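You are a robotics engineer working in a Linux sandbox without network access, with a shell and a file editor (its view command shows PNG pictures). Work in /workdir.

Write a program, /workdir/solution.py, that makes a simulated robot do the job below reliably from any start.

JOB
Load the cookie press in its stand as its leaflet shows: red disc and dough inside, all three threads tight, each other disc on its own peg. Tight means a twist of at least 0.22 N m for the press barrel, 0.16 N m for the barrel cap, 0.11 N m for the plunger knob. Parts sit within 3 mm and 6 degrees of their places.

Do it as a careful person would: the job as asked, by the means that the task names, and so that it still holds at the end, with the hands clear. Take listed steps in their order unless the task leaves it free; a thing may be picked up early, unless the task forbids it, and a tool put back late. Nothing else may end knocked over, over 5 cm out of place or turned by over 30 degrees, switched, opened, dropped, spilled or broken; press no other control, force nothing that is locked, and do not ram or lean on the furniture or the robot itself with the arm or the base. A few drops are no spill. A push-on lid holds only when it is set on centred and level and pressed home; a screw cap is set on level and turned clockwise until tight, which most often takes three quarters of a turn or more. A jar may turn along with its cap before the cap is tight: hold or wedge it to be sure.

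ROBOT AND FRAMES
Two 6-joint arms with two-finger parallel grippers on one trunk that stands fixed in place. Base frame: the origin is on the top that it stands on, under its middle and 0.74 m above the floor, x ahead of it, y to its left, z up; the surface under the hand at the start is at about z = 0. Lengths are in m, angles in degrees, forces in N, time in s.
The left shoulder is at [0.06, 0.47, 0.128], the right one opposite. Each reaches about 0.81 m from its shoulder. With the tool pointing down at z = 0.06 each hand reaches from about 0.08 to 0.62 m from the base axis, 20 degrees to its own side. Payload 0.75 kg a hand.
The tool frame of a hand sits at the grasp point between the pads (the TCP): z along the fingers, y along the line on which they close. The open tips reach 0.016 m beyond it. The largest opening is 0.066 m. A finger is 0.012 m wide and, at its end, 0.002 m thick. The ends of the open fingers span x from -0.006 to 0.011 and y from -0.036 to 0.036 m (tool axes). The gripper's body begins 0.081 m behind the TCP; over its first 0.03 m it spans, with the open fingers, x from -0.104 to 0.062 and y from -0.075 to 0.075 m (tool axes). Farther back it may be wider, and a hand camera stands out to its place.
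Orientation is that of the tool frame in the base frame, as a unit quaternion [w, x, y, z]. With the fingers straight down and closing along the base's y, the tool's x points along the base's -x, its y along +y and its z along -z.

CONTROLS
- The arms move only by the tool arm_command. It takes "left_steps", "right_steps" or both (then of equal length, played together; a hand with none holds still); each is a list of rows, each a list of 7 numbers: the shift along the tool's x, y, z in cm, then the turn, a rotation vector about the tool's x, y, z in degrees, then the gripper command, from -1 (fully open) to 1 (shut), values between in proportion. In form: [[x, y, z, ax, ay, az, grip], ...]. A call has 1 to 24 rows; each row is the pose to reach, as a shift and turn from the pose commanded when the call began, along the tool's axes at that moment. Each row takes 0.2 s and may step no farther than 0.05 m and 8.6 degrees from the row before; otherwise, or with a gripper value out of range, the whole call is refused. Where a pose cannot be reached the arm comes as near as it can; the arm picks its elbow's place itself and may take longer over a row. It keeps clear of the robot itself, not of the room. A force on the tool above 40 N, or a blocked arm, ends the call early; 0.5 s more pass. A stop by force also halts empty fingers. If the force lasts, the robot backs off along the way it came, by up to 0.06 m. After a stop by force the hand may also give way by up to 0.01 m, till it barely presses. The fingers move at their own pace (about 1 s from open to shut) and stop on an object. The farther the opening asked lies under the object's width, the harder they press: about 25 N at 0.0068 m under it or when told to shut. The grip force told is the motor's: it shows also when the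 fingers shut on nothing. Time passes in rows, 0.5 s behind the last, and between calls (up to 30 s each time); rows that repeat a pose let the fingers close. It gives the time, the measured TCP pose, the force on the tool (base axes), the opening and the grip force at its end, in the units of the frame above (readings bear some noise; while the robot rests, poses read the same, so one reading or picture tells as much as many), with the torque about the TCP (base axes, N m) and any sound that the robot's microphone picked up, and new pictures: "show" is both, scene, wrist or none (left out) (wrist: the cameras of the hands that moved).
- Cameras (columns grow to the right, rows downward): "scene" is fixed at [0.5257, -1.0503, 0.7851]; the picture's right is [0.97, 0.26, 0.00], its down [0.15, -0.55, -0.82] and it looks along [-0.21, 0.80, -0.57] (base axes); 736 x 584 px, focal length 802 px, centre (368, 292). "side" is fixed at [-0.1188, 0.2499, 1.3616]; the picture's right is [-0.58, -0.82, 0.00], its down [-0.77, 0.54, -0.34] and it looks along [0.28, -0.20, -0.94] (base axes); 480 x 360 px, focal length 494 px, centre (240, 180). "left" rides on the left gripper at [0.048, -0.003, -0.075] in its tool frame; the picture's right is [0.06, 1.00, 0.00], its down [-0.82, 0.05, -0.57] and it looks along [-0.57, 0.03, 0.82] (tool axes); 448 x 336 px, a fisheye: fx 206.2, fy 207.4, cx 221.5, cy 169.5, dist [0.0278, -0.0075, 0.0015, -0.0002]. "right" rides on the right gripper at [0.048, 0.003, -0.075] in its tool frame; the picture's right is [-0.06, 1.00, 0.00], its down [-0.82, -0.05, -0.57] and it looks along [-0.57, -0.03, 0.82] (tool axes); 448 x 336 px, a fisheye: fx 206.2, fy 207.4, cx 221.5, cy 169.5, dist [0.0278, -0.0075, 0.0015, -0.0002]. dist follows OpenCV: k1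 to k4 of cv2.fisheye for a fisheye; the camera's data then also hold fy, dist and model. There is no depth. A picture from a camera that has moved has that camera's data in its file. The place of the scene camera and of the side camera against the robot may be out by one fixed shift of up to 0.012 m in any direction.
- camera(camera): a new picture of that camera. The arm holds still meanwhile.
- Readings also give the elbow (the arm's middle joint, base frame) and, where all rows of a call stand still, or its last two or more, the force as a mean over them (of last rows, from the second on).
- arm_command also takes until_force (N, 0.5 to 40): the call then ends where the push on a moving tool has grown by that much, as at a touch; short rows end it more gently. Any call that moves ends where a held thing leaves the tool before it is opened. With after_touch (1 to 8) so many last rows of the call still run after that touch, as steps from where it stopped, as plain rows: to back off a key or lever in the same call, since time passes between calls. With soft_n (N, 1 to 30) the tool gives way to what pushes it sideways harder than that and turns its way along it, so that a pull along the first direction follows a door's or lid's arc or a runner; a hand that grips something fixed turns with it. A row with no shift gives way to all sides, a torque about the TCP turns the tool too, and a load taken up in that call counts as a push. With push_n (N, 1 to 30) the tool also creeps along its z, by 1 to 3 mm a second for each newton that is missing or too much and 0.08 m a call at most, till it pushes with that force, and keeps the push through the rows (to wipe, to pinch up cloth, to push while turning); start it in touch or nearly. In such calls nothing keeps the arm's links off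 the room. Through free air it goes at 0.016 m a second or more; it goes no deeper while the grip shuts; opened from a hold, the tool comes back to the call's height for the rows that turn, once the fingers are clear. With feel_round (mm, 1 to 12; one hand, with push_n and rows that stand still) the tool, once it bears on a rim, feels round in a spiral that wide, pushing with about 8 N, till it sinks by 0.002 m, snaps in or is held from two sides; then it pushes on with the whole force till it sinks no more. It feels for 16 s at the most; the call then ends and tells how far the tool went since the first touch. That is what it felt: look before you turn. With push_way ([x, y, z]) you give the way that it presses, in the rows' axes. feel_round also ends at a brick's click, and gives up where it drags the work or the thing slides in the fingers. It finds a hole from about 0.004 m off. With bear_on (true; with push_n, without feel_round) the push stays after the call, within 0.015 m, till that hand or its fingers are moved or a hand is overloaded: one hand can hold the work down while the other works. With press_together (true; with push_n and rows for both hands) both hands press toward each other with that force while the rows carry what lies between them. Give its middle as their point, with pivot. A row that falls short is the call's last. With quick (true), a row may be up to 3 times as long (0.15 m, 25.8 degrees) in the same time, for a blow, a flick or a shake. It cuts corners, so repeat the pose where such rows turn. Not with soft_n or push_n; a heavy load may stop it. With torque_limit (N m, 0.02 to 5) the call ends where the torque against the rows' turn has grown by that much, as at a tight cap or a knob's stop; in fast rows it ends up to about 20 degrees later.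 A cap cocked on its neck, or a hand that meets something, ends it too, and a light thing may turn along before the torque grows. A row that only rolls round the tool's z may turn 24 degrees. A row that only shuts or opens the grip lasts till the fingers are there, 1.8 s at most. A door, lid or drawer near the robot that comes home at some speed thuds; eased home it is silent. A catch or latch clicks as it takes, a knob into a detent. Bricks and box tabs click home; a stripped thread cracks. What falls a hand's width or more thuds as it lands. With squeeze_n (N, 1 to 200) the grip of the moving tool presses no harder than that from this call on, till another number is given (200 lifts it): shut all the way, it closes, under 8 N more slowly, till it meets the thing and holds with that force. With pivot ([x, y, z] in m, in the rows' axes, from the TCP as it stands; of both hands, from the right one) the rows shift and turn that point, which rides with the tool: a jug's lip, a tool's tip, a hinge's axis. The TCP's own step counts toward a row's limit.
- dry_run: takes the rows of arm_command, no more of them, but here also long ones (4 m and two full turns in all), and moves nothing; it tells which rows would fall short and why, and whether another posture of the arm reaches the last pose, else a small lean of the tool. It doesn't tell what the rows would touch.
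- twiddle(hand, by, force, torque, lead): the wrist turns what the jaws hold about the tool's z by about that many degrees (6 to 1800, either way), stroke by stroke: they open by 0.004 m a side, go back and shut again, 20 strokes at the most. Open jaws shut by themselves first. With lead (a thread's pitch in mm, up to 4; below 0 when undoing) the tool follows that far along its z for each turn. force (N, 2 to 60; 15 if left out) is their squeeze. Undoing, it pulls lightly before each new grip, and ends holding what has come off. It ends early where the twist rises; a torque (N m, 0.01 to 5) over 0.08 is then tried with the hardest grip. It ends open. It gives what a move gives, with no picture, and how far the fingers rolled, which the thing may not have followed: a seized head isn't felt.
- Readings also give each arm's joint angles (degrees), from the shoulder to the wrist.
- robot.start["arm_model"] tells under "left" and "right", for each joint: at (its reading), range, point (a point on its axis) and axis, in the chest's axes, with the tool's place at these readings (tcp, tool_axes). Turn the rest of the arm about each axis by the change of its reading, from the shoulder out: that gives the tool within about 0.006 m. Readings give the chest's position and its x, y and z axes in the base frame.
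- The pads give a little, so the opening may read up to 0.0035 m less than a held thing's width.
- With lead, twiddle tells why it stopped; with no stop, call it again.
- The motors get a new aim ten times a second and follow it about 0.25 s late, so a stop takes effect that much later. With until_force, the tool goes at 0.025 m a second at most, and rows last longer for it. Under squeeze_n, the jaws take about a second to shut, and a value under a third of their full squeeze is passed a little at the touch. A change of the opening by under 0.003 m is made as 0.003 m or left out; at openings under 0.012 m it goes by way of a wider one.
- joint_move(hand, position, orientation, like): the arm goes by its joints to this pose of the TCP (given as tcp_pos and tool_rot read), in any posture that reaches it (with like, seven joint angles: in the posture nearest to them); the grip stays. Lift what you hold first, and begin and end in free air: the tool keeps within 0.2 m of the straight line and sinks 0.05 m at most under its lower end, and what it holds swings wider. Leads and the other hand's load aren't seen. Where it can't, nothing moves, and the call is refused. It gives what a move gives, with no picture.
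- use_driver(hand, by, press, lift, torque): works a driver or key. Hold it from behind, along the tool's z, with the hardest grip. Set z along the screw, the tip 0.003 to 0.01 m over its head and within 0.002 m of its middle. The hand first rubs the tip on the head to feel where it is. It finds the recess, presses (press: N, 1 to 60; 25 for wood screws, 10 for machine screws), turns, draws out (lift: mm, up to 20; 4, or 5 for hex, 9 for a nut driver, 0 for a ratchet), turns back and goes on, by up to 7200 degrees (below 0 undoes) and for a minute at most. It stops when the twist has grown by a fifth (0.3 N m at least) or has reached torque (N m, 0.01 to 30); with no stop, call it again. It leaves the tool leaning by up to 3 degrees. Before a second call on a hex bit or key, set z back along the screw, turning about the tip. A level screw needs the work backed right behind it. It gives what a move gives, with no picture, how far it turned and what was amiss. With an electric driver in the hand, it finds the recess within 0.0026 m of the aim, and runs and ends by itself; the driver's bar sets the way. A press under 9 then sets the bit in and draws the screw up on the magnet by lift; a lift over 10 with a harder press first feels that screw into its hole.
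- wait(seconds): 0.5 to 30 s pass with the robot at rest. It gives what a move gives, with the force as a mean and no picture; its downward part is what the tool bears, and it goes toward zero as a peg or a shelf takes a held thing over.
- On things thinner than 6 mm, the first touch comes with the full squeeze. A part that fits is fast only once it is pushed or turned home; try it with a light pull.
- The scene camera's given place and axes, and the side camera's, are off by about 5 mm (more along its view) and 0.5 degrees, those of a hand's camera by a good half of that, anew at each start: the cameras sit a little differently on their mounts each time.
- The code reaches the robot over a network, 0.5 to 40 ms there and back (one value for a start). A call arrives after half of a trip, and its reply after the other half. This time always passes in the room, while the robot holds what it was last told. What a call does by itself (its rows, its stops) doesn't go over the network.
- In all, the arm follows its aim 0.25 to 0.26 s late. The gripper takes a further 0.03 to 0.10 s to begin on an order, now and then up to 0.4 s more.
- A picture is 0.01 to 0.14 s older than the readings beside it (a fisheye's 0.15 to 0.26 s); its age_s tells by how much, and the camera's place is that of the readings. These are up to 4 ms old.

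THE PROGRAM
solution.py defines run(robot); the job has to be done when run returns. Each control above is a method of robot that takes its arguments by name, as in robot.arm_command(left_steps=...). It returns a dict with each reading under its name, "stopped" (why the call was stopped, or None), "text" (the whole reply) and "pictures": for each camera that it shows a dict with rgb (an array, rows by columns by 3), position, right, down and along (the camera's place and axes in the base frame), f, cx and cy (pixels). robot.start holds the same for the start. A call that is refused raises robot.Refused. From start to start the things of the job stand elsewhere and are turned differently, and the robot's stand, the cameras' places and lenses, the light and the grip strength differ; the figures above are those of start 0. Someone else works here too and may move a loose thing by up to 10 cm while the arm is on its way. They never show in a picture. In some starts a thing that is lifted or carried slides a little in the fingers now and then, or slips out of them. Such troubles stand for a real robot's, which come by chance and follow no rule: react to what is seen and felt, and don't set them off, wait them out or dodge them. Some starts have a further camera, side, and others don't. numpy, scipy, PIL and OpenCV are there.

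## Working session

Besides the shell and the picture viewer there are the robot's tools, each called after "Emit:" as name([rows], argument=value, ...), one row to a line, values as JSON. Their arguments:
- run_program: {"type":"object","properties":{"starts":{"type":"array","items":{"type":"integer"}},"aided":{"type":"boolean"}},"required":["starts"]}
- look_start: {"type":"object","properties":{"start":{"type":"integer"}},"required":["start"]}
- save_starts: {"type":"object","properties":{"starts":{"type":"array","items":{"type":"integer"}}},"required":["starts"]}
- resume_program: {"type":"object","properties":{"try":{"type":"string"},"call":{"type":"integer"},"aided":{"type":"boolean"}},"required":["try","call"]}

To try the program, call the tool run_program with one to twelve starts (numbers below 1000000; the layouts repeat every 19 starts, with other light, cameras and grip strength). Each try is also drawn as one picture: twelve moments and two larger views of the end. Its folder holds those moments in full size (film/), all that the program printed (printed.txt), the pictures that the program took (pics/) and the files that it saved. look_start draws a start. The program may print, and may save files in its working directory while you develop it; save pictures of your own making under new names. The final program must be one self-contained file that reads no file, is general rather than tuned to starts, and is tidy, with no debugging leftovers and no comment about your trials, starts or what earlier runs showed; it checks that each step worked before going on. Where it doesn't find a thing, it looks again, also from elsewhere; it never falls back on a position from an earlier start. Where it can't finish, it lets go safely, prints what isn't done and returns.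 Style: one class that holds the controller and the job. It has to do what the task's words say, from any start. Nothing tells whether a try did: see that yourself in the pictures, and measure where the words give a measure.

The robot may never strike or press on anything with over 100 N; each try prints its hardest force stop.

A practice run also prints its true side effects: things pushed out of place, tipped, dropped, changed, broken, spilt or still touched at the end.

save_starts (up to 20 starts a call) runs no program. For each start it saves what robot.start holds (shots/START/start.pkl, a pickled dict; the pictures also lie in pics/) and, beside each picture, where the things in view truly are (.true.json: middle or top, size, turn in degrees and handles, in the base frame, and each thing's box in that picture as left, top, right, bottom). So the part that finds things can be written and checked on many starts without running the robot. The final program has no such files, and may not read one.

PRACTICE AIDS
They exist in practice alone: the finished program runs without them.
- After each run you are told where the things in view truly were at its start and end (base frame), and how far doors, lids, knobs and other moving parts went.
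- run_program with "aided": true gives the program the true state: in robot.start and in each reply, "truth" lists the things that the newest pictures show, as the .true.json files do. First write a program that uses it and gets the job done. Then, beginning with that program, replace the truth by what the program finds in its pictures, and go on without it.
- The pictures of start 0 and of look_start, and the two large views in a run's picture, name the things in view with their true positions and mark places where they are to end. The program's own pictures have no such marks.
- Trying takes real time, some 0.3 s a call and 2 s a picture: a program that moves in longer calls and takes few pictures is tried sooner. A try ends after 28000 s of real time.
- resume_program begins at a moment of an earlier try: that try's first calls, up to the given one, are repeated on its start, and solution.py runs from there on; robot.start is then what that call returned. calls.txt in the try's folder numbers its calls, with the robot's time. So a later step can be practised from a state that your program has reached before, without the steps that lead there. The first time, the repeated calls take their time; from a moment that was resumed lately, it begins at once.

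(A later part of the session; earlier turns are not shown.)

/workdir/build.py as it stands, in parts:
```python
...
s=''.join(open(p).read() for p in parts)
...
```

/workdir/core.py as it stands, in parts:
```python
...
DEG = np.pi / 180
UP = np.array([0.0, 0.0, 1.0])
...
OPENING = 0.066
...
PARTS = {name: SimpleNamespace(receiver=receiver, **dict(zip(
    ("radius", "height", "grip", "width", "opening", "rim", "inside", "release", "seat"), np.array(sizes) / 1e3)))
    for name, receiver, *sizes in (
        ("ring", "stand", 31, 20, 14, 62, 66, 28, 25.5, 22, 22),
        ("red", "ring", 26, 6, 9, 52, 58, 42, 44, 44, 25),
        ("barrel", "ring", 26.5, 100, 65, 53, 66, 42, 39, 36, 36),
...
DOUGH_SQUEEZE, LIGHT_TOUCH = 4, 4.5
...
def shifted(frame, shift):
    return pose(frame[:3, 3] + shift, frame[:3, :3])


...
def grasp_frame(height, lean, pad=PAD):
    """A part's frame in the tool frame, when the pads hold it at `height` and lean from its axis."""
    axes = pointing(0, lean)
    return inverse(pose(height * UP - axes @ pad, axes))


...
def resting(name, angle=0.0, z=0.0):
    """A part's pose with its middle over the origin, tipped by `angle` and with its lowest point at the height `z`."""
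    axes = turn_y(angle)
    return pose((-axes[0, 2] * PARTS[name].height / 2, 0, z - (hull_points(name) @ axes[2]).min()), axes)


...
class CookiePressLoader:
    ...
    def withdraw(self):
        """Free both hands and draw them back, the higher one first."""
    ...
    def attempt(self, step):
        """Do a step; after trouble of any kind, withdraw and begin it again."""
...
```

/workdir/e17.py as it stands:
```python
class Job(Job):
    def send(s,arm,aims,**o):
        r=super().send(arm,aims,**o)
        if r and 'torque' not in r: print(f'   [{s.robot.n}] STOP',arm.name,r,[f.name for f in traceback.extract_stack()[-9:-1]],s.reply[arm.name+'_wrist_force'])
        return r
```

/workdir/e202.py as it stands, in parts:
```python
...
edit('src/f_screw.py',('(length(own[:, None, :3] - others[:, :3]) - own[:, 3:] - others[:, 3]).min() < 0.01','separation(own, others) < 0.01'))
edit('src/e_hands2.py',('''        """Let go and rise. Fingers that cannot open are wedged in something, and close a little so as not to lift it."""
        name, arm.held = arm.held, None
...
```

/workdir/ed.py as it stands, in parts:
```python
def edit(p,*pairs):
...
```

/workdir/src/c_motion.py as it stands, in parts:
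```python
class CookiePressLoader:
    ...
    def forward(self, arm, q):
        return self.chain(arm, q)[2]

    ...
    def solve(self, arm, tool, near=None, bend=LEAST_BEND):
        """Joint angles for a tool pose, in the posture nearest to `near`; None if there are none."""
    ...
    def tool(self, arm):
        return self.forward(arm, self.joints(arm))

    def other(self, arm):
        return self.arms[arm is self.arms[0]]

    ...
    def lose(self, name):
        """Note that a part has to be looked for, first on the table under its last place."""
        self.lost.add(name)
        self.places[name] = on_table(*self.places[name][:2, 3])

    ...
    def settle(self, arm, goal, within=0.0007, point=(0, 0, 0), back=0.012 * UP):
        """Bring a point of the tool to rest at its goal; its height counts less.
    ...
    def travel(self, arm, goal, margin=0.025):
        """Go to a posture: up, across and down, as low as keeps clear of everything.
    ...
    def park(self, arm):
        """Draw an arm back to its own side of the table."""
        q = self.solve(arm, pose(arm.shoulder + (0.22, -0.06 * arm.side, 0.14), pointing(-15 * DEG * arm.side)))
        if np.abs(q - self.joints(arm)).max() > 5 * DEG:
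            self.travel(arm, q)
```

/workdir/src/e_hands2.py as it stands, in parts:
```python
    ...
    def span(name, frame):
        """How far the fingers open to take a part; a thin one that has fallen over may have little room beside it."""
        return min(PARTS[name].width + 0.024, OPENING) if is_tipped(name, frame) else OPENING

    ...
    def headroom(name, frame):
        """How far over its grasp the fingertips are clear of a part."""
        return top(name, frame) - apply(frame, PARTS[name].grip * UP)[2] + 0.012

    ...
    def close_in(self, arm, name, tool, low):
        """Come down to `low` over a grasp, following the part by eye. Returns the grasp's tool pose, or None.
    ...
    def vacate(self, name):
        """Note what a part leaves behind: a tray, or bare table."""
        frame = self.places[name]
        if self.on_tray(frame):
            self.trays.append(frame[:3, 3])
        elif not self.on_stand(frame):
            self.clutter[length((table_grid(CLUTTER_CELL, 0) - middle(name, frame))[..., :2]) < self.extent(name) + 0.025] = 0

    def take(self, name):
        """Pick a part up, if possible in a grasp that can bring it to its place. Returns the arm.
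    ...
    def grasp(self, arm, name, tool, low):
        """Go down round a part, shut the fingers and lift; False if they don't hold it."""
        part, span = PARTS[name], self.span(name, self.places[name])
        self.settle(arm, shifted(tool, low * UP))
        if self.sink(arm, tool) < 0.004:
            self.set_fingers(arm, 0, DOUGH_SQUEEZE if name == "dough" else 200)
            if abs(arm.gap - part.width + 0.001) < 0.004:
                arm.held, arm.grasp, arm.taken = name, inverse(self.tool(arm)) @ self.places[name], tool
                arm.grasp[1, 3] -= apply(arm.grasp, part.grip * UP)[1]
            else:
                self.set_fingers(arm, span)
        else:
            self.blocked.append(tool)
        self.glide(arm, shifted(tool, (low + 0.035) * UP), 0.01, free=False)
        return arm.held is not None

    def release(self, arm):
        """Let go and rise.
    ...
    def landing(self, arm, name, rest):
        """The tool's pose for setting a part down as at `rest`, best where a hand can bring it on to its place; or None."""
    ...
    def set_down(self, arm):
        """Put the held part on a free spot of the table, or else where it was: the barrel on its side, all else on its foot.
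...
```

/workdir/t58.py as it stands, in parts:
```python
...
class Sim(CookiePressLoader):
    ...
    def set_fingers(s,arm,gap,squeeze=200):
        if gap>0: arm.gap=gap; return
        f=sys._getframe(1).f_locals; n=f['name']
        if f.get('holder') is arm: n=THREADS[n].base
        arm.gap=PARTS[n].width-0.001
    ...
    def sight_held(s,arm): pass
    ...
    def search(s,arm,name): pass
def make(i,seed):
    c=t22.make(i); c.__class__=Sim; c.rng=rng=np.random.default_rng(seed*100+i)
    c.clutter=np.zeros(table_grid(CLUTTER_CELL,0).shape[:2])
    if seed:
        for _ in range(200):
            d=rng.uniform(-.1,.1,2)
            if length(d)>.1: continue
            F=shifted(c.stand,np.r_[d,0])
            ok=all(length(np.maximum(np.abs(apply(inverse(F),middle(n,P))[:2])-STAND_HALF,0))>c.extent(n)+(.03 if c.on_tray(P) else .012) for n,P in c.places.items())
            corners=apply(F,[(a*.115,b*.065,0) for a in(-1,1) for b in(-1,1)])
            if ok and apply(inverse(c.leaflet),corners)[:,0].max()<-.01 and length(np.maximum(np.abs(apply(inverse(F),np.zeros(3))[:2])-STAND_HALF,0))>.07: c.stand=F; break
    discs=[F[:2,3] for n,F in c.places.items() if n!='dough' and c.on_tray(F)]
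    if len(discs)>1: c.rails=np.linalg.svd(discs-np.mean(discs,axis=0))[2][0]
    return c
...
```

```bash
cd /workdir && python3 - <<'E'
from ed import edit
edit('src/e_hands2.py',('width + 0.024','width + 0.016'),
('if self.sink(arm, tool) < 0.004:','if self.sink(arm, tool) < 0.004 + abs(tool[2, 1]) * span / 2:'))
E
python3 build.py; grep -n "def make" -A14 t22.py | cut -c1-220; sed -i 's/c=t22.make(i); c.__class__=Sim;/c=t22.make(i); c.blocked=[]; c.__class__=Sim;/' t58.py
export OMP_NUM_THREADS=1; (timeout 500 python3 t114.py plunger "range(4)" v & (timeout 250 python3 t114.py dough "range(2)"; timeout 250 python3 t114.py knob "range(2)"); wait)
cat > e22.py <<'E'
class Job(Job):
    rolled=False
    def stance(s,arm,frame,grasp,rise,ignore,gap=OPENING):
        s.want=s.rolled and gap<.035 and sys._getframe(3).f_code.co_name=='take'
        try: return super().stance(arm,frame,grasp,rise,ignore,gap)
        finally: s.want=False
    want=False
    def clearance(s,arm,path,*a,**k):
        r=super().clearance(arm,path,*a,**k)
        return r*0 if s.want and abs(s.forward(arm,path[0])[2,1])<.2 else r
    def sink(s,arm,goal,*a,**k):
        r=super().sink(arm,goal,*a,**k); print('   sink miss',round(r*1e3,1),'roll',round(goal[2,1],2),'gap',arm.gap,'F',s.reply[arm.name+'_wrist_force']); return r
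    def lay(s,name):
        F=s.places[name]; opts=[]
        for arm in s.arms:
            for lean in (45,58):
                g=grasp_frame(PARTS[name].grip,lean*DEG); st=s.stance(arm,F,g,.06,['arm',name])
                opts.append((st.cost,len(opts),arm,st))
        _,_,arm,st=min(opts); s.vacate(name); low=s.headroom(name,F); s.park(s.other(arm)); s.set_fingers(arm,OPENING)
        assert s.grasp(arm,name,s.close_in(arm,name,st.tool,low),low)
        s.sight_held(arm); arm.held=None; tool=s.landing(arm,name,resting(name,90*DEG)); arm.held=name; place=tool@arm.grasp
        s.travel(arm,s.solve(arm,shifted(tool,.07*UP))); s.settle(arm,shifted(tool,.01*UP),.003); s.sink(arm,tool,.003,LIGHT_TOUCH); s.release(arm); s.places[name]=place
        s.lose(name); s.search(arm,name); s.lost.discard(name)
    def load_press(c):
        c.attempt(c.calibrate); c.attempt(c.take_stock); c.rolled=True
        for name in ('plunger','plunger','knob','dough'):
            try:
                print('Trying lay',name); c.lay(name); arm=c.take(name); print('Trying OK',name); c.sight_held(arm); c.set_down(arm); c.search(arm,name)
            except Exception as e:
                print('Trying FAILED',name,repr(e)); traceback.print_exc(file=sys.stdout,chain=False); c.withdraw()
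E
python3 build.py x2.py e16.py e17.py e22.py
```

```text
4:def make(i):
5-    T=truth(i); st=pickle.load(open(f'shots/{i}/start.pkl','rb'))
6-    c=CookiePressLoader(SimpleNamespace(start=st))
7-    t=T['press stand']; c.stand=on_table(*t['centre'][:2],t['yaw']*DEG)
8-    t=T.get('press leaflet',dict(centre=[.634,.02,0],yaw=-90)); c.leaflet=on_table(t['centre'][0],t['centre'][1],(t['yaw']+90)*DEG)@on_table(-0.0965,0)
9-    for n in PARTS:
10-        t=T.get(NAMES[n])
11-        if t is None: print('no',n); t=dict(centre=[.25,-.27,.016],yaw=0,tilt=0)
12-        R=turn_z(t['yaw']*DEG)@turn_y(t['tilt']*DEG) if t['tilt']>45 else turn_z(t['yaw']*DEG)
13-        c.places[n]=pose(np.array(t['centre'])-R[:,2]*PARTS[n].height/2,R)
14-    return c
15-if __name__=='__main__':
16-  for i in map(int,sys.argv[1:]) if sys.argv[1:] else range(19):
17-    c=make(i); out=[]; t0=time.time()
18-    for n in PARTS:
dough {'ok': 28, '<7mm': 4, 'no hand can get at the': 1, '<4mm': 4, 'the left arm has no cl': 1} 27 s 
knob {'the knob part could no': 1, 'ok': 33, 'no hand can get at the': 2, '<4mm': 2} 38 s 
plunger {'ok': 62, 'no hand can get at the': 7, '<4mm': 6, '<7mm': 1} 84 s [(0, 3, 'no han'), (0, 14, 'no han'), (1, 4, '<4mm'), (1, 11, 'no han'), (1, 14, 'no han'), (1, 16, '<4mm'), (2, 1, 'no han'), (2, 10, '<4mm'), (2, 15, '<4mm'), (2, 17, '<7mm'), (3, 2, '<4mm'), (3, 8, 'no han'), (3, 9, 'no han'), (3, 14, '<4mm')]
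```

Emit:
run_program(starts=[183,177,182], aided=true)

```text
start 183: the program ran to its end; ended at 629 s after 479 calls; force stops 0; side effects: none; picture: runs/111_start183/film.png
truly, at the start (base frame, m): press stand middle [0.254, -0.075, 0.028], turned 151.0 degrees; nose ring middle [0.207, 0.136, 0.01], turned 82.0 degrees; blue disc middle [0.193, -0.282, 0.016], turned -92.0 degrees; red disc middle [0.267, -0.284, 0.016], turned -92.0 degrees; green disc middle [0.341, -0.286, 0.016], turned -92.0 degrees; yellow disc middle [0.414, -0.289, 0.016], turned -92.0 degrees; chilled dough log middle [0.331, 0.341, 0.034], turned -61.0 degrees; press plunger middle [0.469, -0.084, 0.045], turned 41.0 degrees; press barrel middle [0.433, 0.136, 0.026], turned -3.0 degrees; barrel cap middle [0.295, 0.17, 0.009], turned 104.0 degrees; plunger knob middle [0.459, 0.299, 0.016], turned 31.0 degrees; ribbed drainer middle [0.304, -0.285, 0.007], turned -92.0 degrees; white saucer middle [0.331, 0.341, 0.007], turned -61.0 degrees; press leaflet middle [0.634, 0.02, 0.133], turned -90.0 degrees
truly, at the end (base frame, m): press stand middle [0.254, -0.075, 0.028], turned 151.0 degrees; nose ring middle [0.207, 0.136, 0.01], turned 82.0 degrees; blue disc middle [0.193, -0.282, 0.016], turned -92.0 degrees; red disc middle [0.267, -0.284, 0.016], turned -92.0 degrees; green disc middle [0.341, -0.286, 0.016], turned -92.0 degrees; yellow disc middle [0.414, -0.289, 0.016], turned -92.0 degrees; chilled dough log middle [0.371, -0.002, 0.03], turned 155.0 degrees; press plunger middle [0.453, -0.041, 0.014], turned 85.0 degrees; press barrel middle [0.433, 0.136, 0.026], turned -3.0 degrees; barrel cap middle [0.295, 0.17, 0.009],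 turned 104.0 degrees; plunger knob middle [0.403, -0.149, 0.016], turned -14.0 degrees; sugar bee middle [0.253, -0.53, 0.038], turned 0.0 degrees; sugar bee middle [0.305, -0.53, 0.038], turned 0.0 degrees; cake pillar middle [0.357, -0.53, 0.05], turned -90.0 degrees; white saucer middle [0.331, 0.341, 0.007], turned -61.0 degrees; sugar bee middle [0.253, -0.585, 0.038], turned 0.0 degrees
Trying lay plunger
Trying FAILED plunger ValueError('matmul: Input operand 0 does not have enough dimensions (has 0, gufunc core with signature (n?,k),(k,m?)->(n?,m?) re
Traceback (most recent call last):
Trying lay plunger
Trying FAILED plunger Trouble('the plunger part slipped from the fingers')
Traceback (most recent call last):
Trying lay knob
Trying OK knob
Trying lay dough
Trying OK dough
Not done: put the ring part, put the red part, put the barrel part, screw the barrel part, put the dough part, put the plunger part, put the cap part,
  TRUTH 
real 581 calls 477 t 629.5

start 177: the program ran to its end; ended at 465 s after 384 calls; force stops 0; side effects: none; picture: runs/111_start177/film.png
truly, at the start (base frame, m): press stand middle [0.321, -0.058, 0.028], turned 16.0 degrees; nose ring middle [0.04, 0.137, 0.01], turned 18.0 degrees; blue disc middle [0.088, -0.23, 0.016], turned -97.0 degrees; red disc middle [0.161, -0.239, 0.016], turned -97.0 degrees; green disc middle [0.235, -0.248, 0.016], turned -97.0 degrees; yellow disc middle [0.308, -0.256, 0.016], turned -97.0 degrees; chilled dough log middle [0.241, 0.235, 0.034], turned -85.0 degrees; press plunger middle [0.418, 0.241, 0.045], turned -28.0 degrees; press barrel middle [0.222, 0.378, 0.026], turned -125.0 degrees; barrel cap middle [0.381, 0.114, 0.009], turned -34.0 degrees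; plunger knob middle [0.113, -0.035, 0.016], turned -75.0 degrees; white saucer middle [0.241, 0.235, 0.007], turned -85.0 degrees; ribbed drainer middle [0.198, -0.243, 0.007], turned -97.0 degrees; press leaflet middle [0.576, -0.017, 0.133], turned -90.0 degrees; cake pillar middle [0.307, -0.58, 0.05], turned -90.0 degrees; sugar bee middle [0.255, -0.58, 0.038], turned 0.0 degrees
truly, at the end (base frame, m): press stand middle [0.321, -0.058, 0.028], turned 16.0 degrees; nose ring middle [0.04, 0.137, 0.01], turned 18.0 degrees; blue disc middle [0.088, -0.23, 0.016], turned -97.0 degrees; red disc middle [0.161, -0.239, 0.016], turned -97.0 degrees; green disc middle [0.235, -0.248, 0.016], turned -97.0 degrees; yellow disc middle [0.308, -0.256, 0.016], turned -97.0 degrees; chilled dough log middle [0.216, 0.029, 0.03], turned -167.0 degrees; press plunger middle [0.418, 0.241, 0.045], turned -28.0 degrees; press barrel middle [0.222, 0.378, 0.026], turned -125.0 degrees; barrel cap middle [0.381, 0.114, 0.009], turned -34.0 degrees; plunger knob middle [0.155, -0.092, 0.016], turned 113.0 degrees; cake pillar middle [0.307, -0.58, 0.05], turned -90.0 degrees; sugar bee middle [0.255, -0.58, 0.038], turned 0.0 degrees; sugar bee middle [0.203, -0.58, 0.038], turned 0.0 degrees; cake pillar middle [0.307, -0.635, 0.05], turned -90.0 degrees; sugar bee middle [0.255, -0.635, 0.038], turned 0.0 degrees
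Trying lay plunger
Trying FAILED plunger Trouble("the left arm's goal is out of its reach")
Traceback (most recent call last):
Trying lay plunger
Trying FAILED plunger Trouble("the left arm's goal is out of its reach")
Traceback (most recent call last):
Trying lay knob
Trying OK knob
Trying lay dough
Trying OK dough
Not done: put the ring part, put the red part, put the barrel part, screw the barrel part, put the dough part, put the plunger part, put the cap part,
  TRUTH 
real 438 calls 382 t 465.0

start 182: the program ran to its end; ended at 701 s after 547 calls; force stops 1, the hardest at 43 N; side effects: none; picture: runs/111_start182/film.png
truly, at the start (base frame, m): press stand middle [0.291, -0.025, 0.028], turned -90.0 degrees; nose ring middle [0.11, 0.094, 0.01], turned 129.0 degrees; blue disc middle [0.331, -0.27, 0.016], turned -86.0 degrees; red disc middle [0.405, -0.265, 0.016], turned -86.0 degrees; green disc middle [0.479, -0.259, 0.016], turned -86.0 degrees; yellow disc middle [0.553, -0.254, 0.016], turned -86.0 degrees; chilled dough log middle [0.177, 0.259, 0.034], turned -91.0 degrees; press plunger middle [0.417, 0.217, 0.045], turned -175.0 degrees; press barrel middle [0.58, 0.308, 0.026], turned -4.0 degrees; barrel cap middle [0.446, 0.101, 0.009], turned -70.0 degrees; plunger knob middle [0.443, -0.114, 0.016], turned 74.0 degrees; ribbed drainer middle [0.442, -0.262, 0.007], turned -86.0 degrees; white saucer middle [0.177, 0.259, 0.007], turned -91.0 degrees; press leaflet middle [0.626, 0.012, 0.133], turned -92.0 degrees; sugar bee middle [0.305, -0.53, 0.038], turned 0.0 degrees; cake pillar middle [0.357, -0.53, 0.05], turned -90.0 degrees
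truly, at the end (base frame, m): press stand middle [0.291, -0.025, 0.028], turned -90.0 degrees; nose ring middle [0.11, 0.094, 0.01], turned 129.0 degrees; blue disc middle [0.331, -0.27, 0.016], turned -86.0 degrees; red disc middle [0.405, -0.265, 0.016], turned -86.0 degrees; green disc middle [0.479, -0.259, 0.016], turned -86.0 degrees; yellow disc middle [0.553, -0.254, 0.016], turned -86.0 degrees; chilled dough log middle [0.385, 0.196, 0.021], turned -22.0 degrees; press plunger middle [0.279, 0.148, 0.045], turned 120.0 degrees; press barrel middle [0.58, 0.308, 0.026], turned -4.0 degrees; barrel cap middle [0.446, 0.101, 0.009], turned -70.0 degrees; plunger knob middle [0.188, 0.113, 0.02], turned -91.0 degrees; sugar bee middle [0.253, -0.53, 0.038], turned 0.0 degrees; sugar bee middle [0.305, -0.53, 0.038], turned 0.0 degrees; cake pillar middle [0.357, -0.53, 0.05], turned -90.0 degrees; sugar bee middle [0.253, -0.585, 0.038], turned 0.0 degrees; sugar bee middle [0.305, -0.585, 0.038], turned 0.0 degrees
Trying lay plunger
Trying OK plunger
Trying lay plunger
Trying OK plunger
Trying lay knob
Trying FAILED knob Trouble('no hand can get at the knob part')
Traceback (most recent call last):
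Trying lay dough
Trying OK dough
Trying FAILED dough Trouble('the dough part slipped from the fingers')
Traceback (most recent call last):
Not done: put the ring part, put the red part, put the barrel part, screw the barrel part, put the dough part, put the plunger part, put the cap part,
  TRUTH 
real 637 calls 542 t 701.2
```

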